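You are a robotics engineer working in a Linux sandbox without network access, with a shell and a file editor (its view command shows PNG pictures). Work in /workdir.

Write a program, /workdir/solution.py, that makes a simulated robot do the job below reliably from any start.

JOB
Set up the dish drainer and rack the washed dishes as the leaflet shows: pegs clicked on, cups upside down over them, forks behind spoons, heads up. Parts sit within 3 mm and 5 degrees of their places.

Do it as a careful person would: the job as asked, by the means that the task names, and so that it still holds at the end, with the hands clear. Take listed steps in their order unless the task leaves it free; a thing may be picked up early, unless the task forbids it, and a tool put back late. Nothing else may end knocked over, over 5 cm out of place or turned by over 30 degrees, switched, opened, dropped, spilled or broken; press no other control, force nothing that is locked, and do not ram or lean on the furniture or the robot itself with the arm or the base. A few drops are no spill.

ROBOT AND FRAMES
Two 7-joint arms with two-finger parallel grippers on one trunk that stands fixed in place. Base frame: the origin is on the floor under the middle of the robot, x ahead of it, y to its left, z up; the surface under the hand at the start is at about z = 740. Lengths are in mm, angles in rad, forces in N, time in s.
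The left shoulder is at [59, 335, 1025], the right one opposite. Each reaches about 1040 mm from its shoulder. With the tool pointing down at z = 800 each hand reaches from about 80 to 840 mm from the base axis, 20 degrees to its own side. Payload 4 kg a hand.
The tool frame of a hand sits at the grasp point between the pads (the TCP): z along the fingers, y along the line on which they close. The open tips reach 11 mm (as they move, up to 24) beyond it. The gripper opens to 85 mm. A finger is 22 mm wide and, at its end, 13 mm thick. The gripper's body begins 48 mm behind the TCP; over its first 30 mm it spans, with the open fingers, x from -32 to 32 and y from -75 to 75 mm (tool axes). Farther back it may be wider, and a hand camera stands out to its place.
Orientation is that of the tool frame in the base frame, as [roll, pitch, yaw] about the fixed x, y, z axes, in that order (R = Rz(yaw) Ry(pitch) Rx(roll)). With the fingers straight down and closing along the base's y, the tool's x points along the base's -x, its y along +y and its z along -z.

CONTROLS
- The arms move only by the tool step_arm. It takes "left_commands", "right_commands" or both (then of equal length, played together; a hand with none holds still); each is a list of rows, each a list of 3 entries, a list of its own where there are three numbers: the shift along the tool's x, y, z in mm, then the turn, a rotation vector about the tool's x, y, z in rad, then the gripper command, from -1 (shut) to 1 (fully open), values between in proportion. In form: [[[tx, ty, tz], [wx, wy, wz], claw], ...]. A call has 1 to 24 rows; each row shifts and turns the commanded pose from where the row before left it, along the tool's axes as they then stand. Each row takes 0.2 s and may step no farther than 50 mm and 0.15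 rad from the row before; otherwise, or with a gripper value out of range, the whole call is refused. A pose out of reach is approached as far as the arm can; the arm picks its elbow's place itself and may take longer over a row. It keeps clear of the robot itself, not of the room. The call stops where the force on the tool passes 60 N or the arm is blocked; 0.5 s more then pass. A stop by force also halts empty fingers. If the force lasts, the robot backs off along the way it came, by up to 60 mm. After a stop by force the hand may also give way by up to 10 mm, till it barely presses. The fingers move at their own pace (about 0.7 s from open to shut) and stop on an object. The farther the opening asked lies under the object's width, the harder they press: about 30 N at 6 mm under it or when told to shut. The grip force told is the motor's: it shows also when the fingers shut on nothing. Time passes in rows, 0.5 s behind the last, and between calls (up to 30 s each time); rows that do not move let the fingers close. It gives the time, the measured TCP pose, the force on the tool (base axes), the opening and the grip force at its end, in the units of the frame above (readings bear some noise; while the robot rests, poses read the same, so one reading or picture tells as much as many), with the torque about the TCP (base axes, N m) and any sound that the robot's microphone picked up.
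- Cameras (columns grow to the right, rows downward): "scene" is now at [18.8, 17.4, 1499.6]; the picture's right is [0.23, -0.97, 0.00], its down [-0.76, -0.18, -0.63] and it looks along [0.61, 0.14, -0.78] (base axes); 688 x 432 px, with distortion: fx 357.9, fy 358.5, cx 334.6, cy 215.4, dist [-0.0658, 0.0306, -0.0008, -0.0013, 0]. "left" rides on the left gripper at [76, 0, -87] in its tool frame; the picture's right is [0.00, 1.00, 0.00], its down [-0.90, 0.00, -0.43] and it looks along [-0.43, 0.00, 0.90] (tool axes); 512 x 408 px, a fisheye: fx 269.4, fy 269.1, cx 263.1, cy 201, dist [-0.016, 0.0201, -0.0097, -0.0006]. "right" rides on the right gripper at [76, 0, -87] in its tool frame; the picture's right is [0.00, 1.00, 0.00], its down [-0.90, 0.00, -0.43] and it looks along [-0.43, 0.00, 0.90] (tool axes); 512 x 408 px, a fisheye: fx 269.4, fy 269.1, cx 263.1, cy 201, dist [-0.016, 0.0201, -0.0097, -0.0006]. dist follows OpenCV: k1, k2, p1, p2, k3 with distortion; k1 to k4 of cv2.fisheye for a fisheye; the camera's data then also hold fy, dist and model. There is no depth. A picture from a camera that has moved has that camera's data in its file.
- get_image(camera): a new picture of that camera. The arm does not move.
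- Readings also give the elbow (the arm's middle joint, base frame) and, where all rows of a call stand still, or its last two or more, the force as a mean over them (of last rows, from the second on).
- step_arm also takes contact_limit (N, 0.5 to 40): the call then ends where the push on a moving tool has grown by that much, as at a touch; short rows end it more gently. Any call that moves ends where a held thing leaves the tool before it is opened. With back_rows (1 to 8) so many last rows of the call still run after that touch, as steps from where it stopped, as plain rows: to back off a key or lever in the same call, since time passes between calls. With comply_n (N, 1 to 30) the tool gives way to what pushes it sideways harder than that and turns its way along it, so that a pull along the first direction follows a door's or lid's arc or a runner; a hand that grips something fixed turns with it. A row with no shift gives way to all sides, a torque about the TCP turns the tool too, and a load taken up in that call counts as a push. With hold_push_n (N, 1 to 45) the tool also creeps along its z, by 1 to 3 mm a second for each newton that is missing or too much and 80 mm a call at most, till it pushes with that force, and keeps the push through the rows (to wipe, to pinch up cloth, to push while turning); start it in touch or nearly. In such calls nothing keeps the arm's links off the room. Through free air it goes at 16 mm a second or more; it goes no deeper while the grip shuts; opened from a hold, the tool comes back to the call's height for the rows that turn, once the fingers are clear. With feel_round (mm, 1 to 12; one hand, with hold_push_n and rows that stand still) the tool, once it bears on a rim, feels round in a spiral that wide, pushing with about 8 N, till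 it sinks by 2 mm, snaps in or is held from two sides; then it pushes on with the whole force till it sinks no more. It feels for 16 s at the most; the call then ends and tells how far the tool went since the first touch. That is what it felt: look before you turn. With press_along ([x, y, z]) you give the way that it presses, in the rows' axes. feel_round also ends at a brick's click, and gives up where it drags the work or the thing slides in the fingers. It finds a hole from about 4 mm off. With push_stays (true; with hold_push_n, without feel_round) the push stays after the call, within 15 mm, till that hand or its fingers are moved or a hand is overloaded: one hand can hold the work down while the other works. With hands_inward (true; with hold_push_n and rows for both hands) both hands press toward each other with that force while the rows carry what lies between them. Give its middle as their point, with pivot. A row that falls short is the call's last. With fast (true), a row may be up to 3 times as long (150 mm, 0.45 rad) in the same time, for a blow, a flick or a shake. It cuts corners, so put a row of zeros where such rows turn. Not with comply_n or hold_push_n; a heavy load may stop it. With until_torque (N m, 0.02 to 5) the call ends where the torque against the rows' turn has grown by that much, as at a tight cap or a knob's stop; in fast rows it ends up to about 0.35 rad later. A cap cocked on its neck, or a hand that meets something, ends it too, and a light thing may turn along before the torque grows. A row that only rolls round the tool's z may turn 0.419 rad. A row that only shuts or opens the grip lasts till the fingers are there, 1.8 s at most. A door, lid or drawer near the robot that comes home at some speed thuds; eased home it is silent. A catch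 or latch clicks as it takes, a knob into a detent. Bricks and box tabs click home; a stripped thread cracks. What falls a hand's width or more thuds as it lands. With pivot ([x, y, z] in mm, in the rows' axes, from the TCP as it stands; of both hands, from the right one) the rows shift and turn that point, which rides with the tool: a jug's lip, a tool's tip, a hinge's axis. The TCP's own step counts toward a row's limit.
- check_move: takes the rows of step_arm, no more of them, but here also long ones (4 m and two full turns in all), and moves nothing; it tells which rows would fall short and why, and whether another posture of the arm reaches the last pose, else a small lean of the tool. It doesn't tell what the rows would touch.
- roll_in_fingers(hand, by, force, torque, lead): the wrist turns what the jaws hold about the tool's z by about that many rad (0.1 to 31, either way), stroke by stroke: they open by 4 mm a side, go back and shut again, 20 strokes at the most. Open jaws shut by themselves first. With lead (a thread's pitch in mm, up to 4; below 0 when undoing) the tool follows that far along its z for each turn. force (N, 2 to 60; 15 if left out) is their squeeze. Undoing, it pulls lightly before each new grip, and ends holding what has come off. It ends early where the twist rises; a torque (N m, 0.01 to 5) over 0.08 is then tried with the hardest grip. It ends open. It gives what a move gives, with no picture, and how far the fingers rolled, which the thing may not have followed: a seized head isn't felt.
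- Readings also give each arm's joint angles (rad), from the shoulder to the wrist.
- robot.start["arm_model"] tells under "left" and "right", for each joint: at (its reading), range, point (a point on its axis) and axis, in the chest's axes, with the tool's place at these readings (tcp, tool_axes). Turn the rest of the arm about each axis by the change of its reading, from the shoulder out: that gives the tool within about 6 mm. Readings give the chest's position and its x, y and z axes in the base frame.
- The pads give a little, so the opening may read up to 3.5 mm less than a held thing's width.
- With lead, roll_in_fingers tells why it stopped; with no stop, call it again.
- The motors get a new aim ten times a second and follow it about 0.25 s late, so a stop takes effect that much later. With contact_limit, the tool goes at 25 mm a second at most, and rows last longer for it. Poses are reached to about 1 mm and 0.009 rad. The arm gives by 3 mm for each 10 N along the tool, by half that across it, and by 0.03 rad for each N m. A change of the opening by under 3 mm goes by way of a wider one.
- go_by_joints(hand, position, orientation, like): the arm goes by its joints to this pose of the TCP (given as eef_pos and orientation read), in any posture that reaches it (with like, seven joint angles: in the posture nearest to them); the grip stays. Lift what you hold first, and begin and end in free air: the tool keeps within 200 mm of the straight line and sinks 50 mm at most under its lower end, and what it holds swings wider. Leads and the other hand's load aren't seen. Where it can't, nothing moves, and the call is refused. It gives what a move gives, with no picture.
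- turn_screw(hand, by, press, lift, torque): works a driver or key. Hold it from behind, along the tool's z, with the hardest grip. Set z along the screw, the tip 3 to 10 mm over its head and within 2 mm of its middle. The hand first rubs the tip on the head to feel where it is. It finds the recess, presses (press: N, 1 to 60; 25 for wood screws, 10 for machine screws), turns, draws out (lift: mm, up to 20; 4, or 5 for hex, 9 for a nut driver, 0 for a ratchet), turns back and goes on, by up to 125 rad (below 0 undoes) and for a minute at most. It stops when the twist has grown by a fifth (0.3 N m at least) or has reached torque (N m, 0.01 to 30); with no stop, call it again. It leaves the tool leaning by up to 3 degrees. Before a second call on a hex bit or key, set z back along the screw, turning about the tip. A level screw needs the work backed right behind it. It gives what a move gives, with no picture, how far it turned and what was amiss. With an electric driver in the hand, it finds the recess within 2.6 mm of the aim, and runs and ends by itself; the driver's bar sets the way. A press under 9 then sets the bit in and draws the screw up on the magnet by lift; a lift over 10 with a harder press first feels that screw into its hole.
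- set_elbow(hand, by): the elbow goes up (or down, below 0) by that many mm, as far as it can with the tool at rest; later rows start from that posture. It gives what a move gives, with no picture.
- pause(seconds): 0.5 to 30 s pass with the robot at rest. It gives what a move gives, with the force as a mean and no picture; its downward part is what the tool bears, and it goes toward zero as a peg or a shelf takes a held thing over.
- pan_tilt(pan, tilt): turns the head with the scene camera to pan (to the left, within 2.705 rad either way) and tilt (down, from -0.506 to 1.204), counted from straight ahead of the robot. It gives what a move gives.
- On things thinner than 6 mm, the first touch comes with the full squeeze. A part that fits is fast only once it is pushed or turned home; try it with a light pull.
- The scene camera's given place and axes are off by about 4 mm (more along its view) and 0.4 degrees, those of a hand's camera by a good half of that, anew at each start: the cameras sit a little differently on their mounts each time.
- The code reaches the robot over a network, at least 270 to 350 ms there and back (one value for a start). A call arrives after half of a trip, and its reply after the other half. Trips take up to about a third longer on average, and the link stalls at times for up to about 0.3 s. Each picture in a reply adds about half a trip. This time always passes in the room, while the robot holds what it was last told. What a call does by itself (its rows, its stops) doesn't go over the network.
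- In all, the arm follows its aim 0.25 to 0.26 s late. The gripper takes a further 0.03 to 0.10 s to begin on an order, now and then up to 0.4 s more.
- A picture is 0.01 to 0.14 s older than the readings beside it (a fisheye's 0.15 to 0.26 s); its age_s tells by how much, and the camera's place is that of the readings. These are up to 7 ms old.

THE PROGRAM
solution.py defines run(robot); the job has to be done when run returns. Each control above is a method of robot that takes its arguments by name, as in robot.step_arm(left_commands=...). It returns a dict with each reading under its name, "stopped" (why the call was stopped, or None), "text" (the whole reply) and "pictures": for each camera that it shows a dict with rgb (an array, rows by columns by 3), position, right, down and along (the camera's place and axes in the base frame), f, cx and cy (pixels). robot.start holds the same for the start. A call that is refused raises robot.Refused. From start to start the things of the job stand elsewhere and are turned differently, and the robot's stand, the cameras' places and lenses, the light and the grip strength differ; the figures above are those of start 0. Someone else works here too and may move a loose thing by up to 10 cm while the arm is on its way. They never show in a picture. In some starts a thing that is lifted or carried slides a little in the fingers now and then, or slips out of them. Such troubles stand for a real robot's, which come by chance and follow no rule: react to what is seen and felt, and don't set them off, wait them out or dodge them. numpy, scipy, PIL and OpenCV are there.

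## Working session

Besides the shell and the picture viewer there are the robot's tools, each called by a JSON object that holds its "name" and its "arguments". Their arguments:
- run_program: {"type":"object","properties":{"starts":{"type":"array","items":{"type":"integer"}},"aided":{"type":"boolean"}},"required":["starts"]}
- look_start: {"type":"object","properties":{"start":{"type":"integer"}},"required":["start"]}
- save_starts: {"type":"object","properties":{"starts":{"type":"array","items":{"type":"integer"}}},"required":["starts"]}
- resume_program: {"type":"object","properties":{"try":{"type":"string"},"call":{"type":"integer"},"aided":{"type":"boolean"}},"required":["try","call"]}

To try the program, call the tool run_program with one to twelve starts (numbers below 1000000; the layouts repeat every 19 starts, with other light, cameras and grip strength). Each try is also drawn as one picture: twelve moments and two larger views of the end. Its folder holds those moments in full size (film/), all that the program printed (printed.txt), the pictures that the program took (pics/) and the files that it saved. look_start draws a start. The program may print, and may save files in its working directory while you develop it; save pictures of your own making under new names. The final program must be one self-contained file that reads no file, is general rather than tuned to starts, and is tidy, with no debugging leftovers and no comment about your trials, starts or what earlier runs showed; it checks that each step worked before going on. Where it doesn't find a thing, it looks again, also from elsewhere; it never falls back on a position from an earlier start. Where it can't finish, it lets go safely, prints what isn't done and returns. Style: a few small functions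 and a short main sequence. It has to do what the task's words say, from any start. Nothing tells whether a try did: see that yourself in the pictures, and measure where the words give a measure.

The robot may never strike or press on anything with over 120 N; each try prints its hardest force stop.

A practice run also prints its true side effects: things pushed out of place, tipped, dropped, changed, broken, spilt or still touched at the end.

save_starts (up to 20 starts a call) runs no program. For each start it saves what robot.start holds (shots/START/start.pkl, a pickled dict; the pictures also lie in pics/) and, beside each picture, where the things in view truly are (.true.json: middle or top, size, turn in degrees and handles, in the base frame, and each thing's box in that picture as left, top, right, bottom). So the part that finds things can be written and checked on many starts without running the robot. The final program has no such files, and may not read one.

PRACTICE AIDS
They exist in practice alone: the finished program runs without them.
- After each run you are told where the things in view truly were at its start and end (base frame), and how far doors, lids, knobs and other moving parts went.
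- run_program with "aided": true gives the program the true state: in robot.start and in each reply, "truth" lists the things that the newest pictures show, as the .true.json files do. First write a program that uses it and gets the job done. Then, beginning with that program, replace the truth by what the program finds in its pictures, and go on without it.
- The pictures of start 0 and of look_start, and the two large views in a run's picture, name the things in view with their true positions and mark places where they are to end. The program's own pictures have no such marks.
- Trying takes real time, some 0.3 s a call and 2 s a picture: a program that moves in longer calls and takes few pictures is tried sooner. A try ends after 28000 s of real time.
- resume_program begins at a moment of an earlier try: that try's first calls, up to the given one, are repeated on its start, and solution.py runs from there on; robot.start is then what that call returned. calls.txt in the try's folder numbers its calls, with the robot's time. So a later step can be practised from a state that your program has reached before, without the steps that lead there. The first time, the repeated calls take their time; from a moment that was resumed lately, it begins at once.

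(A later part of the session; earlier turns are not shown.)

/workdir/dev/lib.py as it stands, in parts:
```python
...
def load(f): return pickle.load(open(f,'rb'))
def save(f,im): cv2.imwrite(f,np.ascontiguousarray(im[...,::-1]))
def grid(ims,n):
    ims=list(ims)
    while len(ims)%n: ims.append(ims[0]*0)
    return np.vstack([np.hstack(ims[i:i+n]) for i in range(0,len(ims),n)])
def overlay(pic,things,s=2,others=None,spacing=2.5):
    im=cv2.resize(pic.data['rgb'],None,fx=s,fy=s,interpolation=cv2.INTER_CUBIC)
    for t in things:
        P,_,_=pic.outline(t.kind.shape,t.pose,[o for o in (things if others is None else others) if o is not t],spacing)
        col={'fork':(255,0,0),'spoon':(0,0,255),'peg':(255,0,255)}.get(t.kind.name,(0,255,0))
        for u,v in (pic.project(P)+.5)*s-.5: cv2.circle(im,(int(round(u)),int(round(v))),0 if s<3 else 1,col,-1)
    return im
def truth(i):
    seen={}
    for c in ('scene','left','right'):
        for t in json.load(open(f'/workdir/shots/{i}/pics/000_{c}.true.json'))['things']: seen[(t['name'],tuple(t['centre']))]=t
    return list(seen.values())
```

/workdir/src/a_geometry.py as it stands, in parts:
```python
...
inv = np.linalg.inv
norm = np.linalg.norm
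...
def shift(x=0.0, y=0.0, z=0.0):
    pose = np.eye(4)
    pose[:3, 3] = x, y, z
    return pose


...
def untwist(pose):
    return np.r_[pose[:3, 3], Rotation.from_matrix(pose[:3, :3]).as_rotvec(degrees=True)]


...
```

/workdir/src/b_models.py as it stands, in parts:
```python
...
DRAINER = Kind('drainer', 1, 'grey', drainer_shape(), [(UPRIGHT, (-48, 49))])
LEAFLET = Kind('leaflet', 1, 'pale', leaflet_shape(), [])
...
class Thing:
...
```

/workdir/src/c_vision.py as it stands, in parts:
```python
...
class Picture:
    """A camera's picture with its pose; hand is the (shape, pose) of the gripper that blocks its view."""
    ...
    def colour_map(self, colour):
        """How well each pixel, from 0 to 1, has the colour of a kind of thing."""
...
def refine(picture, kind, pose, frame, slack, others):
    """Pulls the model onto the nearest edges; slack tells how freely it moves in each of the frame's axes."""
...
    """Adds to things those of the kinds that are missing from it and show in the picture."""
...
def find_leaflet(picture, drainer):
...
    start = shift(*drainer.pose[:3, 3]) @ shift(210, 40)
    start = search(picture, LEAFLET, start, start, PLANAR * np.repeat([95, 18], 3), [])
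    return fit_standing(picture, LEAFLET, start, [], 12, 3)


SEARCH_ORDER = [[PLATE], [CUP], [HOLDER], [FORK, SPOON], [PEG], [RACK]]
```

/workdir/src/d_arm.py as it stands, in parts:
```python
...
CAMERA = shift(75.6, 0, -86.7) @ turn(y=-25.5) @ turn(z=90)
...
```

```bash
cd /workdir && cat src/c_vision.py
```

```text
# ---------------------------------------------------------------- seeing

PLANAR = np.array([1, 1, 0, 0, 0, 1])
WORK_AREA = np.mgrid[150:1101:20, -700:801:20, 740:741].reshape(3, -1).T.astype(float)


def sample(image, pixels):
    pixels = np.asarray(pixels, np.float32)
    return cv2.remap(image, pixels[..., 0], pixels[..., 1], cv2.INTER_LINEAR, borderMode=cv2.BORDER_REPLICATE)


class Picture:
    """A camera's picture with its pose; hand is the (shape, pose) of the gripper that blocks its view."""

    def __init__(self, data, pose=None, hand=None):
        self.data, self.hand = data, hand
        self.pose = shift(*data['position']) if pose is None else pose
        if pose is None:
            self.pose[:3, :3] = np.transpose([data['right'], data['down'], data['along']])
        self.size = np.array(data['rgb'].shape[1::-1])
        rgb = cv2.GaussianBlur(data['rgb'].astype(np.float32), (0, 0), 0.7) + 4
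        red, green, blue = rgb.transpose(2, 0, 1)
        light = rgb.mean(2)
        warm, yellow = np.log(red / blue), np.log(green / np.sqrt(red * blue))
        wood = self.wood_colour(np.dstack([warm, yellow, light]))
        self.cool, self.yellow, self.light = wood[0] - warm, yellow - wood[1], light / wood[2]
        self.level = cv2.GaussianBlur(light, (0, 0), 3) + 20
        self.channels = np.dstack([light, light * self.cool, light * self.yellow.clip(-0.01)])

    def wood_colour(self, colours):
        pixels = self.project(WORK_AREA[(np.abs(WORK_AREA[:, :2] - (620, 50)) < (300, 480)).all(1)])
        seen = sample(colours, pixels[self.inside(pixels)][None])[0] if self.inside(pixels).any() else colours[0]
        wood = seen[(seen[:, 0] > 0.4) & (seen[:, 2] > 40)]
        return np.median(wood, axis=0) if len(wood) > 15 else np.array([0.58, 0.05, 110])

    @property
    def eye(self):
        return self.pose[:3, 3]

    def project(self, points, pose=None):
        x, y, z = np.moveaxis(moved(inv(self.pose if pose is None else pose), points), -1, 0)
        k = self.data['dist']
        if self.data['model'] == 'fisheye':
            radius = np.hypot(x, y) + 1e-9
            angle = np.arctan2(radius, z)
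            scale = angle * np.polyval([k[3], k[2], k[1], k[0], 1], np.minimum(angle * angle, 1.7)) / radius
            u, v = x * scale, y * scale
        else:
            x, y = x / np.maximum(z, 1), y / np.maximum(z, 1)
            square = np.minimum(x * x + y * y, 2.5)
            scale = np.polyval([k[4], k[1], k[0], 1], square)
            u = x * scale + 2 * k[2] * x * y + k[3] * (square + 2 * x * x)
            v = y * scale + 2 * k[3] * x * y + k[2] * (square + 2 * y * y)
        return np.stack([u * self.data['f'] + self.data['cx'], v * self.data['fy'] + self.data['cy']], -1)

    def point_at(self, pixel, near):
        """The point at the height of near that shows at the pixel."""
        point = np.array(near, float)
        for _ in range(3):
            at, *steps = self.project(point + [[0, 0, 0], [1, 0, 0], [0, 1, 0]])
            point[:2] += np.linalg.lstsq((steps - at).T, pixel - at, rcond=None)[0]
        return point

    def inside(self, pixels, border=4):
        within = ((pixels > border) & (pixels < self.size - 1 - border)).all(-1)
        if self.data['model'] == 'fisheye':
            within &= norm(pixels - (self.data['cx'], self.data['cy']), axis=-1) < 0.98 * self.data['f']
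        return within

    def pixel_size(self, point):
        return norm(point - self.eye) / self.data['f']

    def colour_map(self, colour):
        """How well each pixel, from 0 to 1, has the colour of a kind of thing."""
        if colour == 'beech':
            return ramp(self.yellow, 0.006, 0.022)
        foreign = ramp(self.cool, 0.12, 0.3)
        grey = ramp(self.cool, 0.6, 0.65) * ramp(-self.light, -1.6, -1.35)
        return {'foreign': foreign,
                'grey': grey * ramp(-self.cool, -0.9, -0.8) * ramp(self.light, 0.3, 0.5),
                'pale': foreign * (1 - grey) * ramp(self.light, 0.4, 0.6) * ramp(-self.cool, -0.9, -0.75),
                'white': foreign * ramp(self.light, 1.0, 1.4),
                'blue': np.maximum(ramp(self.cool, 0.75, 0.9), 0.8 * foreign * ramp(-self.light, -1.0, -0.8))
                * ramp(self.light, 0.25, 0.4)}[colour]

    @functools.lru_cache(maxsize=4)
    def contrast(self, colour):
        """The channels in which the edges of a thing of that colour stand out."""
        return self.channels * np.float32([1, 0.7, 9] if colour == 'beech' else [0.7, 1, 0])

    @functools.lru_cache(maxsize=4)
    def gradients(self, colour):
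        smooth = cv2.GaussianBlur(self.contrast(colour), (0, 0), 1.2)
        dy, dx = (part / self.level[..., None] for part in np.gradient(smooth, axis=(0, 1)))
        return np.dstack([(dx * dx).sum(2), 2 * (dx * dy).sum(2), (dy * dy).sum(2)])

    def silhouette(self, shape, pose):
        mask = np.zeros(self.size[::-1], np.uint8)
        pixels = (self.project(moved(pose, shape.corners)).clip(-2000, 2000) * 16).astype(np.int32)
        for solid in np.split(pixels, np.cumsum([len(solid) for solid in shape.solids])[:-1]):
            cv2.fillConvexPoly(mask, cv2.convexHull(solid), 1, shift=4)
        return mask

    def outline(self, shape, pose, others=(), spacing=2.5):
        """The model's edge points in view, their normals in the picture, and the share that is in view."""
        size = self.pixel_size(moved(pose, shape.middle))
        points, directions = shape.edges(moved(inv(pose), self.eye), spacing * size)
        points, directions = moved(pose, points), directions @ pose[:3, :3].T
        pixels = self.project(points)
        shown = self.inside(pixels)
        for other, where in [(thing.kind.shape, thing.pose) for thing in others]:
            towards, to_other = moved(pose, shape.middle) - self.eye, moved(where, other.middle) - self.eye
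            nearest = towards * np.clip(to_other @ towards / (towards @ towards), 0, 1)
            if norm(to_other - nearest) < other.radius + shape.radius:
                shown &= ~other.hides(moved(inv(where), points), moved(inv(where), self.eye), -0.4)
        if self.hand:
            shown &= ~self.hand[0].hides(moved(inv(self.hand[1]), points), moved(inv(self.hand[1]), self.eye), 1.5)
        tangents = self.project(points + directions) - pixels
        shown &= norm(tangents, axis=1) * size > 0.2
        normals = tangents[:, ::-1] * (1, -1) / (norm(tangents, axis=1, keepdims=True) + 1e-9)
        return points[shown], normals[shown], shown.mean() if len(shown) else 0.0

    def nearest_edges(self, pixels, normals, colour, reach):
        """How far along its normal each pixel lies from an edge, and how distinct that edge is."""
        steps = np.arange(-reach - 1, reach + 1.1, 0.5)
        profile = sample(self.contrast(colour), pixels[:, None] + steps[:, None] * normals[:, None])
        slope = norm(profile[:, 2:] - profile[:, :-2], axis=2) / sample(self.level, pixels[:, None])
        left, centre, right = slope[:, :-2], slope[:, 1:-1], slope[:, 2:]
        merit = np.sqrt(centre) * ((centre >= left) & (centre >= right)) * np.exp(-(steps[2:-2] / reach) ** 2)
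        best = np.arange(len(pixels)), merit.argmax(1)
        fine = 0.25 * (left - right)[best] / np.minimum((left + right - 2 * centre)[best], -1e-6)
        return steps[2:-2][best[1]] + fine.clip(-0.5, 0.5), ramp(centre[best], 0.025, 0.07) * (merit[best] > 0)


@dataclass
class Fit:
    pose: np.ndarray
    match: float
    in_view: float


def nudged(pose, frame, vector):
    return frame @ twist(vector) @ inv(frame) @ pose


def search(picture, kind, start, frame, spans, others):
    """The pose on a grid around start (spans along and about the frame's axes) that lies best on edges."""
    points, normals, _ = picture.outline(kind.shape, start, others, 4)
    if len(points) < 8:
        return start
    keep = np.linspace(0, len(points) - 1, min(len(points), 140)).astype(int)
    local, (nx, ny) = moved(inv(frame), points[keep]), normals[keep].T
    step = 2.2 * picture.pixel_size(points.mean(0))
    steps = np.r_[[step] * 3, [np.degrees(step / norm(local, axis=1).mean())] * 3]
    axes = [np.linspace(-span, span, 2 * int(min(span / size + 0.6, 14)) + 1) if span > size / 2 else [0.0]
            for span, size in zip(spans, steps)]
    offsets = np.array(list(itertools.product(*axes[:3])))
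    best = -1, None
    for angles in itertools.product(*axes[3:]):
        pixels = picture.project(moved(frame, moved(turn(*angles), local) + offsets[:, None]))
        tensor = sample(picture.gradients(kind.colour), pixels)
        slope = np.sqrt((tensor * np.c_[nx * nx, nx * ny, ny * ny]).sum(2).clip(0))
        distance = norm(np.c_[offsets, np.tile(angles, (len(offsets), 1))] / np.maximum(spans, 1e-6), axis=1)
        scores = (slope / (slope + 0.06)).mean(1) - 0.015 * distance ** 2
        if scores.max() > best[0]:
            best = scores.max(), np.r_[offsets[scores.argmax()], angles]
    return nudged(start, frame, best[1])


def refine(picture, kind, pose, frame, slack, others):
    """Pulls the model onto the nearest edges; slack tells how freely it moves in each of the frame's axes."""
    total, match, in_view = np.zeros(6), 0.0, 0.0
    for reach in (4, 3, 2, 2, 1.5, 1.5):
        points, normals, in_view = picture.outline(kind.shape, pose, others)
        if len(points) < 8:
            return Fit(pose, 0.0, 0.0)
        pixels = picture.project(points)
        offsets, strength = picture.nearest_edges(pixels, normals, kind.colour, reach)
        match = (strength * ramp(-np.abs(offsets), -1.5, -0.8)).mean()
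        rates = np.transpose([((picture.project(moved(nudged(np.eye(4), frame, 0.1 * axis), points)) - pixels)
                               * normals).sum(1) * 10 for axis in np.eye(6)])
        step = np.zeros(6)
        for _ in range(4):
            weighted = rates.T * strength / (1 + ((offsets - rates @ step) / (0.3 * reach)) ** 2)
            stiffness = 1 / np.maximum(slack, 1e-4) ** 2
            step = np.linalg.solve(weighted @ rates + np.diag(stiffness), weighted @ offsets - stiffness * total)
        total += step
        pose = nudged(pose, frame, step)
    return Fit(pose, match, in_view)


def is_round(kind, pose):
    return kind in (PLATE, CUP, PEG) and abs(pose[2, 2]) > 0.95


def fit_standing(picture, kind, start, others, reach=12, angle=5):
    """Fits a thing that rests on a level surface."""
    frame = shift(*moved(start, kind.shape.middle))
    spans = PLANAR * np.repeat([reach, 0 if is_round(kind, start) else angle], 3)
    return refine(picture, kind, search(picture, kind, start, frame, spans, others), frame, spans, others)


def blobs(picture, kind, stances, wanted, unwanted):
    """Poses at which the kind's silhouette covers wanted pixels, with few unwanted ones round it."""
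    found = []
    for (stance, headings), (x, y) in itertools.product(stances, WORK_AREA[(WORK_AREA[:, :2] % 120 < 20).all(1), :2]):
        middle = moved(stance, kind.shape.middle)
        centre = np.array([x, y, TABLE]) + middle
        half = int(min(80 / picture.pixel_size(centre), 150))
        u, v = picture.project(centre).round().astype(int)
        window = wanted[max(v - half, 0):max(v + half, 0), max(u - half, 0):max(u + half, 0)]
        if window.sum() * picture.pixel_size(centre) ** 2 < 0.3 * kind.shape.radius ** 2:
            continue
        for yaw in np.arange(*headings, np.clip(900 // kind.shape.radius, 6, 20)):
            pose = shift(*centre) @ turn(z=yaw) @ shift(*-middle) @ stance
            scores = cover_scores(picture.silhouette(kind.shape, pose), wanted, unwanted, half)
            peaks = (scores > 0.3) & (scores == cv2.dilate(scores, np.ones((5, 5))))
            found += [(scores[row, column], pose, centre, (column - half, row - half))
                      for row, column in zip(*np.nonzero(peaks))]
    for _, pose, centre, offset in sorted(found, key=lambda item: -item[0]):
        yield shift(*(picture.point_at(picture.project(centre) + offset, centre) - centre)) @ pose


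def cover_scores(mask, wanted, unwanted, half=0):
    """How well the mask covers a blob, for all shifts by up to half pixels."""
    around = cv2.dilate(mask, np.ones((7, 7), np.uint8))
    u, v, width, height = cv2.boundingRect(around)
    if mask.sum() < 12:
        return np.zeros((2 * half + 1, 2 * half + 1), np.float32)
    scores = 0
    for image, kernel, sign in ((wanted, mask, 1), (unwanted, around - mask, -1)):
        kernel = kernel[v:v + height, u:u + width].astype(np.float32)
        patch = cv2.getRectSubPix(image, (width + 2 * half, height + 2 * half), (u + (width - 1) / 2, v + (height - 1) / 2))
        scores = scores + sign * cv2.matchTemplate(patch, kernel / max(kernel.sum(), 1), cv2.TM_CCORR)
    return scores


def overlap(first, second):
    relative = inv(first.pose) @ second.pose
    return first.kind.shape.distance(moved(relative, second.kind.shape.skin)) < -3.5


def find_things(picture, kinds, things, mishaps=False):
    """Adds to things those of the kinds that are missing from it and show in the picture."""
    for group in kinds:
        colour = group[0].colour
        wanted = picture.colour_map(colour)
        unwanted = picture.colour_map(colour if colour == 'beech' else 'foreign')

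        def explain(thing):
            unexplained = 1 - cv2.dilate(picture.silhouette(thing.kind.shape, thing.pose), np.ones((3, 3)))
            unwanted[:] *= unexplained
            if thing.kind is not DRAINER:
                wanted[:] *= unexplained
            elif colour == 'blue':
                wanted[:] *= np.maximum(unexplained, picture.cool > 0.8)

        def missing():
            return [kind for kind in group if sum(thing.kind is kind for thing in things) < kind.count]

        if not missing():
            continue
        for thing in things:
            explain(thing)
        lead = missing()[0]
        tried = []
        for pose in blobs(picture, lead, lead.stances + lead.mishaps * mishaps, wanted, unwanted):
            if not missing() or len(tried) > 12 * len(group):
                break
            if any(gap(pose, old)[0] < 12 and gap(pose, old)[1] < 20 for old in tried):
                continue
            if cover_scores(picture.silhouette(lead.shape, pose), wanted, unwanted).item() < 0.3:
                continue
            tried.append(pose)
            fits = [(fit_standing(picture, kind, pose, things, 8, 6), kind) for kind in missing()]
            fit, kind = max(fits, key=lambda item: item[0].match)
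            thing = Thing(kind, fit.pose)
            if fit.match > 0.5 and fit.in_view > 0.4 and not any(overlap(old, thing) for old in things):
                things.append(thing)
                explain(thing)


def find_leaflet(picture, drainer):
    """The leaflet stands behind the drainer."""
    start = shift(*drainer.pose[:3, 3]) @ shift(210, 40)
    start = search(picture, LEAFLET, start, start, PLANAR * np.repeat([95, 18], 3), [])
    return fit_standing(picture, LEAFLET, start, [], 12, 3)


SEARCH_ORDER = [[PLATE], [CUP], [HOLDER], [FORK, SPOON], [PEG], [RACK]]
```

```bash
cd /workdir && cat src/d_arm.py src/e_plan.py dev/lib.py dev/cal.py dev/t1.py dev/e2.py
```

```text
# ---------------------------------------------------------------- the arms

UPPER_ARM, FOREARM, HAND = 420.8, 314.4, 309.5
JOINT_LOW = np.array([-3.05, -2.19, -3.05, 0.04, -3.05, -2.04, -3.05])
JOINT_HIGH = np.array([3.05, 2.19, 3.05, 2.53, 3.05, 2.04, 3.05])
DOWN = turn(x=180)
CAMERA = shift(75.6, 0, -86.7) @ turn(y=-25.5) @ turn(z=90)


def hand_pose(point, azimuth, lean):
    """Fingers down at the point, leaning towards the azimuth, with the camera on that side."""
    return shift(*point) @ turn(z=azimuth) @ turn(y=-lean) @ DOWN


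def spin(axis, angles):
    """Rotation matrices about the y (1) or z (2) axis."""
    i, j = (axis + 1) % 3, (axis + 2) % 3
    matrices = np.zeros(np.shape(angles) + (3, 3))
    matrices[..., axis, axis] = 1
    matrices[..., i, i] = matrices[..., j, j] = np.cos(angles)
    matrices[..., j, i], matrices[..., i, j] = np.sin(angles), -np.sin(angles)
    return matrices


class Arm:
    def __init__(self, robot, side):
        self.robot, self.side = robot, side
        self.outward = 1 if side == 'left' else -1
        self.signs = np.array([-1, 1, 1, 1, 1, 1, 1] if side == 'left' else [1, 1, -1, 1, -1, 1, -1])
        self.shoulder = np.array(robot.start['chest position']) + (60, 330 * self.outward, 0)
        self.camera, self.bias = CAMERA, np.zeros(3)
        self.claw, self.load, self.held = 1.0, None, None
        self.read(robot.start)

    def read(self, reply):
        self.pose = shift(*(reply[f'{self.side}_eef_pos'] + self.bias))
        self.pose[:3, :3] = Rotation.from_euler('xyz', reply[f'{self.side}_orientation']).as_matrix()
        self.joints = np.array(reply[f'{self.side}_joint angles'])
        self.opening = reply[f'{self.side}_opening']
        self.force = np.array(reply[f'{self.side}_wrist_force'])
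        return reply

    @property
    def shape(self):
        return hand_shape(int(np.clip(round(self.opening), 0, 85)))

    def tool_pose(self, joints):
        a = joints * self.signs
        upper = spin(2, a[0]) @ spin(1, a[1]) @ spin(2, a[2])
        fore = upper @ spin(1, a[3])
        pose = np.eye(4)
        pose[:3, :3] = fore @ spin(2, a[4]) @ spin(1, a[5]) @ spin(2, a[6] + np.pi)
        pose[:3, 3] = self.shoulder + UPPER_ARM * upper[:, 2] + FOREARM * fore[:, 2] + HAND * pose[:3, 2]
        return pose

    def postures(self, pose):
        """Joint angles for the pose, for several places of the elbow and both of the wrist, and their strain."""
        swivel = np.radians(np.arange(-75, 76, 15))
        wrist = pose[:3, 3] - HAND * pose[:3, 2] - self.shoulder
        reach = norm(wrist)
        along = wrist / reach
        up = np.array([0, 0, 1]) - along[2] * along
        aside = (np.outer(np.cos(swivel), up) + np.outer(np.sin(swivel), np.cross(along, up))) / norm(up)
        cosine = np.clip((UPPER_ARM ** 2 + reach ** 2 - FOREARM ** 2) / (2 * UPPER_ARM * reach), -1, 1)
        elbow = cosine * along + np.sqrt(1 - cosine ** 2) * aside
        a = np.zeros((len(swivel), 7))
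        a[:, 0], a[:, 1] = np.arctan2(elbow[:, 1], elbow[:, 0]), np.arccos(elbow[:, 2].clip(-1, 1))
        axes = spin(2, a[:, 0]) @ spin(1, a[:, 1])
        fore = np.einsum('nji,nj->ni', axes, wrist - UPPER_ARM * elbow)
        a[:, 2], a[:, 3] = np.arctan2(fore[:, 1], fore[:, 0]), np.arctan2(norm(fore[:, :2], axis=1), fore[:, 2])
        rest = (axes @ spin(2, a[:, 2]) @ spin(1, a[:, 3])).transpose(0, 2, 1) @ pose[:3, :3]
        a[:, 4], a[:, 5] = np.arctan2(rest[:, 1, 2], rest[:, 0, 2]), np.arccos(rest[:, 2, 2].clip(-1, 1))
        a[:, 6] = np.arctan2(-rest[:, 2, 1], rest[:, 2, 0])
        flipped = a * (1, 1, 1, 1, 1, -1, 1) - np.pi * np.sign(a) * (0, 0, 0, 0, 1, 0, 1)
        joints = np.r_[a, flipped] * self.signs
        margin = np.minimum(joints - JOINT_LOW, JOINT_HIGH - joints)
        strain = (np.tile(swivel, 2) ** 2 + 3 * (ramp(-margin / (.6, .4, .6, .45, .8, .5, .9), -1, 0) ** 2).sum(1)
                  + 4 * ramp(-joints[:, 3], -0.9, -0.2) ** 2 + 2 * ramp(-np.abs(joints[:, 5]), -0.45, 0) ** 2)
        return joints, np.where((margin > (.1, .1, .1, .06, .2, .1, .2)).all(1) & (joints[:, 3] > 0.25), strain, np.inf)

    def posture(self, poses, near=None, weight=0.1):
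        """The easiest joint angles at the first pose from which the others are reached too, and their strain."""
        options = [self.postures(pose) for pose in poses]
        joints = options[0][0]
        strain = np.max([strain + 100 * (np.abs(other - joints).max(1) > 2) for other, strain in options], axis=0)
        strain = strain + weight * np.abs(joints - (self.joints if near is None else near)).sum(1)
        return joints[strain.argmin()], strain.min() if strain.min() < 100 else np.inf

    def step(self, rows, **options):
        return self.read(self.robot.step_arm(**{f'{self.side}_commands': rows}, **options))

    def wait(self, count=1, **options):
        return self.step([[[0, 0, 0], [0, 0, 0], self.claw]] * count, **options)

    def glide(self, target, stride=30.0, touch=None):
        """Goes straight to the target; tells whether it was stopped on the way."""
        while True:
            total = untwist(inv(self.pose) @ target)
            count = int(max(norm(total[:3]) / stride, norm(total[3:]) / 6)) + 1
            rows = [[(turn(*-total[3:] * i / count)[:3, :3] @ total[:3] / count).tolist(),
                     np.radians(total[3:] / count).tolist(), self.claw] for i in range(count)]
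            rows.append([[0, 0, 0], [0, 0, 0], self.claw])
            stopped = self.step(rows[:24], **({'contact_limit': touch} if touch else {}))['stopped']
            if stopped or len(rows) <= 25:
                return bool(stopped)

    def go(self, target, stride=30.0, within=2.5, touch=None):
        """Goes straight to the target through free air."""
        for attempt in range(3):
            if self.glide(between(self.pose, target, 0.7) if attempt else target, stride, touch):
                raise Trouble(f'the {self.side} hand was stopped on its way')
            distance, angle = gap(self.pose, target)
            if distance < within and angle < 1:
                return
        if distance > 4 or angle > 2:
            raise Trouble(f'the {self.side} hand fell short')

    def swing(self, pose, joints):
        try:
            reply = self.robot.go_by_joints(hand=self.side, position=(pose[:3, 3] - self.bias).tolist(), like=joints.tolist(),
                                            orientation=Rotation.from_matrix(pose[:3, :3]).as_euler('xyz').tolist())
        except self.robot.Refused as refusal:
            raise Trouble(f'the {self.side} arm has no way there: {refusal}')
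        if self.read(reply)['stopped']:
            raise Trouble(f'the {self.side} arm was stopped: {reply["stopped"]}')

    def jaws(self, opening):
        self.claw = float(np.clip(opening / 42.5 - 1, -1, 1))
        self.wait()

    def look(self):
        data = self.robot.get_image(camera=self.side)['pictures'][self.side]
        return Picture(data, self.pose @ self.camera, (self.shape, self.pose))


# ---------------------------------------------------------------- planning

def clearance(bodies, things, limit=40.0):
    """The least distance of the bodies, each a (shape, pose), from the table and the things."""
    points = np.concatenate([moved(pose, shape.skin) for shape, pose in bodies])
    least = min(limit, points[:, 2].min() - TABLE)
    for thing in things:
        near = ((points - thing.middle) ** 2).sum(1) < (thing.kind.shape.radius + max(least, 0)) ** 2
        if near.any():
            least = min(least, thing.kind.shape.distance(moved(inv(thing.pose), points[near]), max(least, 0.1)))
    return least


def bodies_at(arm, pose):
    return [(arm.shape, pose)] + ([(arm.load.kind.shape, pose @ arm.held)] if arm.load else [])


def raised(arm, pose, height):
    """The pose higher up, and nearer to the shoulder as far as the arm's reach asks for that."""
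    wrist = moved(pose, (0, 0, -HAND)) + (0, 0, height) - arm.shoulder
    spread = norm(wrist[:2])
    inward = np.clip(spread - np.sqrt(max(690 ** 2 - wrist[2] ** 2, 0)), 0, 0.7 * height)
    return shift(*-wrist[:2] / spread * inward, height) @ pose


def route(arm, target, joints, things):
    """Free poses over the hand and over the target, between which the arm can swing by its joints."""
    def lift(pose, near, height):
        top = raised(arm, pose, height)
        top_joints, strain = arm.posture([top], near, 3)
        room = [clearance(bodies_at(arm, between(pose, top, share)), things) for share in (0, 0.1, 0.3, 0.6, 1)]
        free = strain < np.inf and room[-1] > 28 and min(room) > min(room[0], 8) - 2
        return (top, top_joints) if free else None

    heights = range(0, 241, 40)
    rises = [lift(arm.pose, arm.joints, height) for height in heights]
    falls = [lift(target, joints, height) for height in heights]
    for i, j in sorted(itertools.product(range(len(heights)), repeat=2), key=sum):
        if rises[i] and falls[j]:
            first, last = rises[i][1] if i else arm.joints, falls[j][1]
            count = int(np.abs(last - first).max() / 0.12) + 3
            if all(clearance(bodies_at(arm, arm.tool_pose(q)), things, 50) > 22 + 25 * np.sin(np.pi * k / (count - 1))
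                   for k, q in enumerate(np.linspace(first, last, count))):
                return rises[i][0], *falls[j]
    raise Trouble(f'no free way for the {arm.side} arm')


def travel(arm, target, things, joints=None):
    """Takes the hand, with what it holds, over the things to the target."""
    things = [thing for thing in things if thing is not arm.load]
    if joints is None:
        joints, strain = arm.posture([target])
        if strain == np.inf:
            raise Trouble(f'out of the {arm.side} arm\'s reach')
    distance, angle = gap(arm.pose, target)
    if distance < 120 and angle < 25 and np.abs(joints - arm.joints).max() < 0.7:
        room = [clearance(bodies_at(arm, between(arm.pose, target, share)), things) for share in np.linspace(0, 1, 7)]
        if min(room) > min(room[0], room[-1], 15) - 1:
            return arm.go(target)
    rise, fall, fall_joints = route(arm, target, joints, things)
    if gap(arm.pose, rise)[0] > 1:
        arm.go(rise, within=6)
    arm.swing(fall, fall_joints)
    if gap(fall, target)[0] > 1:
        arm.go(target)


@dataclass(eq=False)
class Grasp:
    """The tool's pose on a thing, the thing's width there, and the openings before and after holding it."""
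    pose: np.ndarray
    width: float
    opening: float
    release: float
    cost: float = 0.0


def pinch(frame, inset, width, opening, release, cost=0.0):
    """A grasp with the finger tips inset mm beyond the origin of the frame."""
    return Grasp(frame @ shift(z=inset - finger_tip(width)), width, opening, release, cost)


def grasps_of(kind):
    if kind is RACK:
        return [pinch(hand_pose((-32, 0, 62), 0, lean), 12, 69, 82, 78, lean / 60) for lean in (10, 20, 30, 40)]
    if kind is HOLDER:
        return [pinch(hand_pose((0, -lean / 3, 62), 90, lean), 14, 58, 80, 68, abs(lean) / 40)
                for lean in (-30, -15, 0, 15, 30, 45, 55)]
    if kind is PEG:
        return [pinch(hand_pose((0, 0, 36), 0, lean), 13, 14.5, 32, 26, abs(lean) / 20) for lean in (0, 15, 30)]
    if kind is PLATE:
        return [pinch(hand_pose((-57, 0, 18), 0, 52) @ turn(z=side), 8, 4, 16, 12) for side in (90, -90)]
    if kind is CUP:
        return [pinch(turn(x=180) @ hand_pose((0, 0, -20), 0, lean), 13, 49, 74, 62, abs(lean - 20) / 30)
                for lean in (0, 15, 30, 45)]
    return [pinch(hand_pose((-2, 0, 91), 0, lean), 0, 11.4, 28, 18, abs(lean - 70) / 10) for lean in (65, 70, 75)]


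def symmetries(kind):
    return [turn(z=angle) for angle in range(0, 360, 15 if kind in (PLATE, CUP, PEG) else 180)]


@dataclass
class Hold:
    """A way to have the hand at a thing: its pose, the joints there and the cost."""
    pose: np.ndarray
    joints: np.ndarray
    cost: float


def best_hold(arm, poses, opening, things, lift, least=2.0):
    """The easiest of the tool poses that is in reach and clear, also backed off and raised by lift."""
    options = []
    for pose in poses:
        if norm(moved(pose, (0, 0, -HAND)) - arm.shoulder) < UPPER_ARM + FOREARM:
            path = [pose, pose @ shift(z=-BACK_OFF), shift(z=lift) @ pose]
            options.append((Hold(pose, *arm.posture(path)), path))
    best = Hold(None, None, np.inf)
    for hold, path in sorted(options, key=lambda option: option[0].cost):
        if hold.cost >= best.cost:
            break
        room = 20.0
        for pose in [path[0]] + [between(path[0], end, share) for end in path[1:] for share in (0.3, 0.6, 1)]:
            room = min(room, clearance([(hand_shape(opening), pose)], things, room))
            if room < least:
                break
        else:
            hold.cost += 16 / (room + 2) - 16 / 22
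            best = min(best, hold, key=lambda option: option.cost)
    return best


BACK_OFF = 45.0


import glob,pickle,json,time,sys
_src=''.join(open(f).read() for f in sorted(glob.glob('/workdir/src/[a-y]_*.py')))
open('/workdir/dev/_main.py','w').write(_src)
from _main import *
np.set_printoptions(suppress=True,linewidth=170,precision=2)
def load(f): return pickle.load(open(f,'rb'))
def save(f,im): cv2.imwrite(f,np.ascontiguousarray(im[...,::-1]))
def grid(ims,n):
    ims=list(ims)
    while len(ims)%n: ims.append(ims[0]*0)
    return np.vstack([np.hstack(ims[i:i+n]) for i in range(0,len(ims),n)])
def overlay(pic,things,s=2,others=None,spacing=2.5):
    im=cv2.resize(pic.data['rgb'],None,fx=s,fy=s,interpolation=cv2.INTER_CUBIC)
    for t in things:
        P,_,_=pic.outline(t.kind.shape,t.pose,[o for o in (things if others is None else others) if o is not t],spacing)
        col={'fork':(255,0,0),'spoon':(0,0,255),'peg':(255,0,255)}.get(t.kind.name,(0,255,0))
        for u,v in (pic.project(P)+.5)*s-.5: cv2.circle(im,(int(round(u)),int(round(v))),0 if s<3 else 1,col,-1)
    return im
def truth(i):
    seen={}
    for c in ('scene','left','right'):
        for t in json.load(open(f'/workdir/shots/{i}/pics/000_{c}.true.json'))['things']: seen[(t['name'],tuple(t['centre']))]=t
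    return list(seen.values())
import sys;sys.path.insert(0,'dev')
from cam import *
from scipy.spatial.transform import Rotation as Rot
from scipy.optimize import least_squares
def corr(p,x):
    A=np.array([p['right'],p['down'],p['along']]).T; q=dict(p)
    q['position']=p['position']+A@x[:3]; A=A@Rot.from_rotvec(np.radians(x[3:6])).as_matrix()
    q['right'],q['down'],q['along']=A.T
    if len(x)>6: q['f']=p['f']*(1+x[6]/100);q['fy']=p['fy']*(1+x[6]/100)
    return q
def studs(t):
    c,s=np.cos(np.radians(t[2])),np.sin(np.radians(t[2]))
    return np.array([[t[0]+t[4]*c-u*s,t[1]+t[4]*s+u*c,t[3]] for u in np.array([1.5,.5,-.5,-1.5])*t[5]])
def blob(p,P):
    uv=proj(p,P); u,v=np.round(uv).astype(int); r=int(9*270/np.linalg.norm(P-p['position']))+2
    if not(r<u<511-r and r<v<407-r): return
    g=p['rgb'][v-r:v+r+1,u-r:u+r+1].astype(float).mean(2); m=np.median(g)
    if g.max()<m*1.4 or g.min()<35: return
    w=np.clip((g-m)/(g.max()-m)-.5,0,.3)/.3; Y,X=np.mgrid[v-r:v+r+1,u-r:u+r+1]
    return np.array([(w*X).sum(),(w*Y).sum()])/w.sum()
if __name__=='__main__':
    d='runs/005_start7/'
    ps=[load(d+n+'.pkl') for n in 'tl0 tl1 tl2 tl3 tl4 tl5 tl6 tl7 r1 g0'.split()]
    t0=np.array([491,30,-1.5,752,-62,80.])
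    obs=[(p,i,blob(p,P)) for p in ps for i,P in enumerate(studs(t0))]; obs=[o for o in obs if o[2] is not None]
    def res(x):
        t=np.r_[x[:4],-62,x[4]]; S=studs(t)
        return np.r_[np.concatenate([proj(corr(p,x[5:]),S[i])-uv for p,i,uv in obs]),x[5:8]/10,x[8:11]/1,x[11:]*1]
    for extra in (0,1):
        r=least_squares(res,np.r_[t0[:4],80,np.zeros(6+extra)],loss='soft_l1',f_scale=.3)
        print(len(obs),r.x.round(2),np.sqrt(np.mean(r.fun[:2*len(obs)]**2)))
    print(np.round(r.fun[:2*len(obs)].reshape(-1,2),1).T)
    for p in ps[:3]: print(p['R'].T@(p['position']-p['tcp']), (p['R'].T@np.array([p['right'],p['down'],p['along']]).T).round(4).ravel())
from lib import *
ims=[]
for i in map(int,sys.argv[1:]):
    p=Picture(load(f'shots/{i}/start.pkl')['pictures']['scene']); th=[]; t=time.time()
    ts=[]
    for g in SEARCH_ORDER:
        find_things(p,[g],th); ts.append(round(time.time()-t,1))
    print(i,ts)
    tr=truth(i); out=[]
    for x in th:
        f=refine(p,x.kind,x.pose,x.pose,np.zeros(6),[o for o in th if o is not x])
        n=min(tr,key=lambda t:norm(x.middle-t['centre']))
        out.append(f"{x.kind.name[-5:]}:{f.match:.2f}/{norm(x.middle-n['centre']):.0f}")
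    print('  ',*out)
    ims.append(overlay(p,th,2,spacing=1)[40:640,140:1300])
save('out/a.png',grid(ims[:3],1))
def run(robot):
    import pickle,time
    arms=[Arm(robot,s) for s in ('left','right')]
    for a in arms:
        p=hand_pose((200,560*a.outward,1080),45*a.outward,0); q,s=a.posture([p])
        a.swing(p,q); print(a.side,a.joints,q.round(2),s,gap(a.pose,p),gap(a.tool_pose(a.joints),a.pose))
    d=robot.get_image(camera='scene')['pictures']['scene']
    pickle.dump(d,open('scene0.pkl','wb'))
    th=[]; find_things(Picture(d),[[DRAINER]],th)
    v=th[0].middle+[0,40,0]-d['position']
    r=robot.pan_tilt(pan=float(np.arctan2(v[1],v[0])),tilt=float(np.arctan2(-v[2],norm(v[:2]))))
    print(r['time_s'],r['pictures'].keys())
    d=robot.get_image(camera='scene')['pictures']['scene']
    pickle.dump(d,open('scene1.pkl','wb'))
```

```bash
cd /workdir && cat > dev/t1.py <<'EOF'
from lib import *
ims=[]
which=sys.argv[1]
for i in map(int,sys.argv[2:]):
    p=Picture(load(f'runs/006_start{i}/scene{which}.pkl') if which in '01' else load(f'shots/{i}/start.pkl')['pictures']['scene']); th=[]; t=time.time()
    ts=[]
    for g in [[DRAINER]]+SEARCH_ORDER:
        find_things(p,[g],th); ts.append(round(time.time()-t,1))
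        if g==[DRAINER]:
            f=find_leaflet(p,th[0]); th.append(Thing(LEAFLET,f.pose)); ts.append(round(time.time()-t,1))
    print(i,ts,len(th))
    tr=truth(i); out=[]
    for x in th:
        f=refine(p,x.kind,x.pose,x.pose,np.zeros(6),[o for o in th if o is not x])
        n=min(tr,key=lambda t:norm(x.middle-t['centre']))
        out.append(f"{x.kind.name[-5:]}:{f.match:.2f}/{norm(x.middle-n['centre']):.0f}")
    print('  ',*out)
    ims.append(overlay(p,th,2,spacing=1)[40:700,100:1340])
save('out/a.png',grid(ims[:2],1))
save('out/b.png',grid(ims[2:4],1)) if len(ims)>2 else 0
save('out/c.png',grid(ims[4:6],1)) if len(ims)>4 else 0
EOF
python dev/t1.py 1 0 2 3 8 10 17
```

```text
0 [0.3, 0.7, 1.0, 1.4, 3.5, 4.6, 4.9, 8.3] 22
   ainer:0.89/4 aflet:0.94/261 plate:0.82/2 plate:0.85/2 plate:0.87/3 plate:0.85/2 cup:0.99/7 cup:0.95/7 cup:0.88/5 cup:0.83/5 older:0.91/4 fork:0.98/5 spoon:0.95/5 spoon:0.95/5 spoon:0.81/38 fork:0.92/6 fork:0.91/6 peg:0.96/155 peg:1.00/68 peg:0.98/121 peg:0.90/112  rack:0.93/4
2 [0.7, 1.2, 1.5, 1.9, 3.9, 4.9, 5.2, 8.0] 21
   ainer:0.92/4 aflet:0.99/286 plate:0.76/2 plate:0.70/5 plate:0.88/3 plate:0.84/2 cup:1.00/5 cup:0.98/5 cup:0.78/9 older:0.89/8 spoon:0.85/4 spoon:0.96/3 spoon:0.92/4 fork:0.99/5 fork:0.74/45 fork:0.94/5 peg:0.97/151 peg:1.00/140 peg:0.95/95 peg:0.99/140  rack:0.93/3
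3 [0.5, 0.7, 1.0, 1.3, 3.1, 4.1, 4.3, 6.6] 22
   ainer:0.92/4 aflet:0.91/279 plate:0.92/7 plate:0.88/8 plate:0.87/7 plate:0.97/8 cup:0.99/3 cup:0.97/4 cup:0.86/8 cup:0.61/14 older:0.94/10 spoon:0.95/3 spoon:0.97/2 fork:0.99/4 spoon:0.94/1 fork:0.78/41 fork:0.98/4 peg:1.00/126 peg:1.00/162 peg:0.89/113 peg:0.86/184  rack:0.93/5
8 [0.3, 0.5, 0.8, 1.1, 3.1, 4.1, 4.3, 6.9] 22
   ainer:0.87/1 aflet:0.92/271 plate:0.87/5 plate:0.92/6 plate:0.81/4 plate:0.95/4 cup:1.00/1 cup:0.88/6 cup:0.89/5 cup:1.00/1 older:0.93/7 fork:0.98/1 spoon:0.93/2 fork:0.98/1 spoon:0.73/41 spoon:0.86/2 fork:0.92/2 peg:0.90/85 peg:0.87/183 peg:0.86/137 peg:0.86/116  rack:0.86/3
10 [0.7, 1.2, 1.6, 2.0, 4.0, 5.1, 5.3, 7.8] 22
   ainer:0.87/16 aflet:0.90/271 plate:0.67/11 plate:0.74/11 plate:0.77/17 plate:0.72/16 cup:0.93/18 cup:0.98/17 cup:0.87/14 cup:0.84/13 older:0.96/18 fork:0.74/19 spoon:0.80/14 fork:0.93/15 spoon:0.68/41 spoon:0.89/16 fork:0.77/13 peg:1.00/133 peg:1.00/166 peg:1.00/155 peg:1.00/85  rack:0.86/18
17 [0.6, 1.2, 1.5, 1.8, 4.1, 5.3, 5.7, 8.7] 22
   ainer:0.92/10 aflet:0.55/276 plate:0.60/10 plate:0.69/6 plate:0.80/13 plate:0.75/8 cup:0.99/12 cup:0.89/10 cup:0.73/9 cup:0.68/8 older:0.91/9 fork:0.76/8 spoon:0.91/7 spoon:0.84/7 spoon:0.70/38 fork:0.74/6 fork:0.69/8 peg:0.99/111 peg:0.95/167 peg:1.00/134 peg:1.00/143  rack:0.95/6
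```

View /workdir/out/a.png

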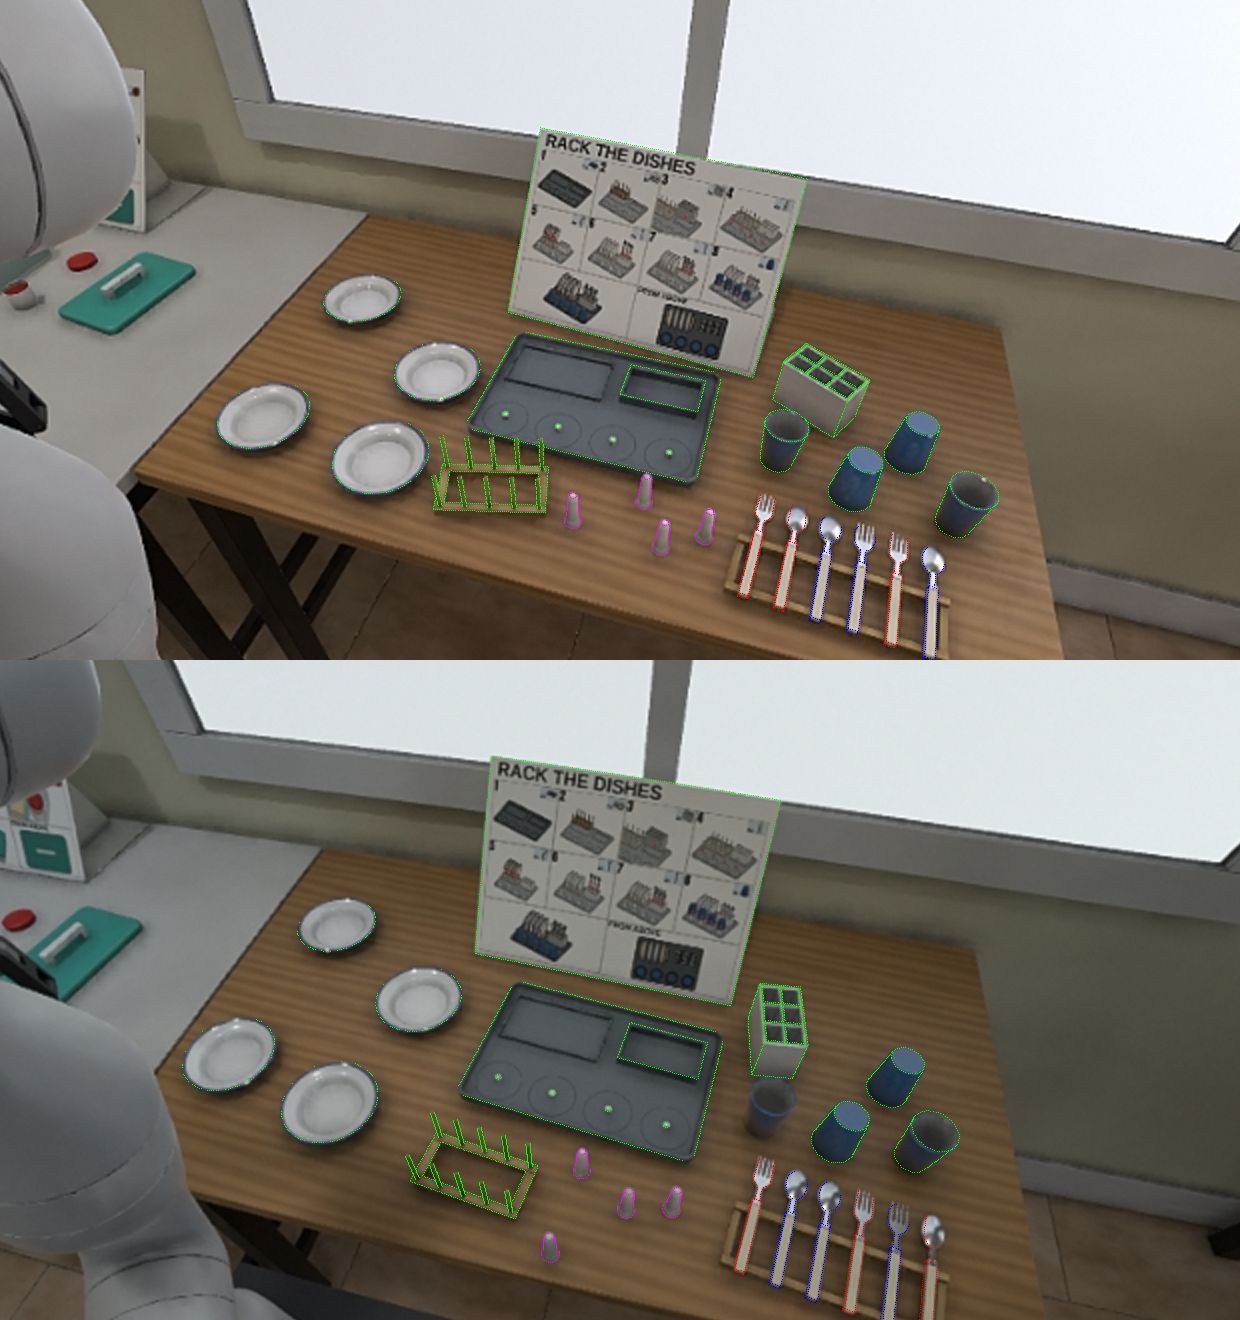

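View /workdir/out/c.png

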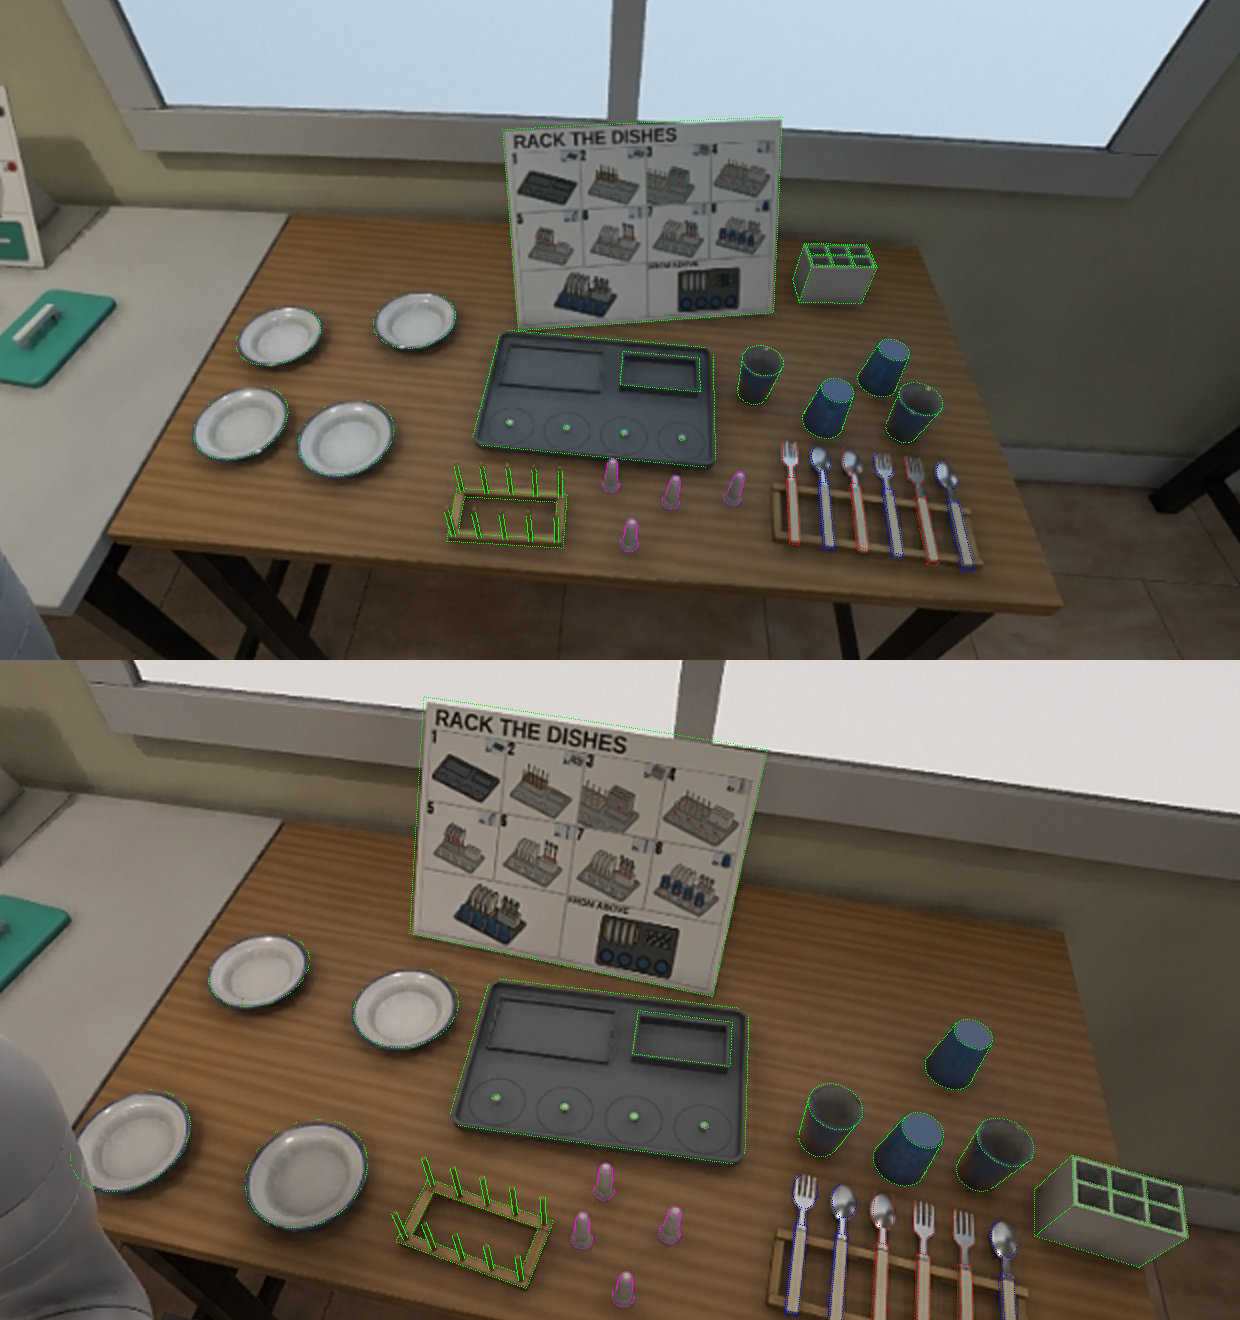

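```bash
cd /workdir && python - <<'EOF'
import sys; sys.path.insert(0,'dev')
from lib import *
for i in (0,1,2,3,7,10):
    s=load(f'shots/{i}/start.pkl')
    for side in ('left','right'):
        P=shift(*s[f'{side}_eef_pos']); P[:3,:3]=Rotation.from_euler('xyz',s[f'{side}_orientation']).as_matrix()
        print(i,side,untwist(inv(CAMERA)@inv(P)@Picture(s['pictures'][side]).pose),s['pictures'][side]['f'],s['chest position'])
print(s.keys())
p=Picture(load('runs/006_start2/scene1.pkl'))
im=np.hstack([cv2.resize((p.colour_map(c)*255).astype(np.uint8)[200:330,400:560],None,fx=3,fy=3) for c in ('blue','foreign','grey')])
cv2.imwrite('out/a.png',im)
EOF
tail -5 runs/006_start2/calls.txt; ls runs/006_start2
```

```text
0 left [ 0.8  -0.85 -0.07 -0.01 -0.    0.05] 269.4 [-0.1, 0.0, 1024.8]
0 right [-0.2   0.37  0.62  0.    0.08  0.08] 269.4 [-0.1, 0.0, 1024.8]
1 left [ 1.17 -0.49 -0.12  0.06 -0.05 -0.04] 269.4 [0.1, 0.0, 1024.8]
1 right [-0.22  0.76  0.2   0.14 -0.01 -0.03] 269.4 [0.1, 0.0, 1024.8]
2 left [-1.11 -0.04  0.31  0.04 -0.05  0.01] 269.4 [-0.1, -0.3, 1024.9]
2 right [ 0.08 -0.5  -0.63  0.1  -0.07  0.01] 269.4 [-0.1, -0.3, 1024.9]
3 left [-0.41 -1.21 -0.02  0.03 -0.04  0.02] 269.4 [0.1, 0.1, 1024.9]
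3 right [ 0.68  0.09  0.27  0.07 -0.12  0.02] 269.4 [0.1, 0.1, 1024.9]
7 left [-0.89  0.68  0.66 -0.01  0.06 -0.07] 269.4 [-0.0, -0.1, 1024.7]
7 right [-0.29 -0.54 -0.26 -0.02  0.12 -0.04] 269.4 [-0.0, -0.1, 1024.7]
10 left [ 0.68 -0.54 -0.03  0.08  0.   -0.11] 269.4 [-0.0, -0.0, 1024.8]
10 right [-0.02  0.05  0.13  0.04  0.04 -0.04] 269.4 [-0.0, -0.0, 1024.8]
dict_keys(['stopped', 'text', 'time_s', 'left_eef_pos', 'left_orientation', 'left_wrist_force', 'left_wrist_torque', 'left_opening', 'left_grip_force', 'left_joint angles', 'left_elbow', 'right_eef_pos', 'right_orientation', 'right_wrist_force', 'right_wrist_torque', 'right_opening', 'right_grip_force', 'right_joint angles', 'right_elbow', 'chest position', 'chest axes', 'head pan, tilt', 'pictures', 'arm_model'])
1 8.2 s go_by_joints
2 18.1 s go_by_joints
3 18.5 s get_image
4 21.0 s pan_tilt
5 21.3 s get_image
calls.txt
film
film.png
pics
printed.txt
scene0.pkl
scene1.pkl
solution.py
```

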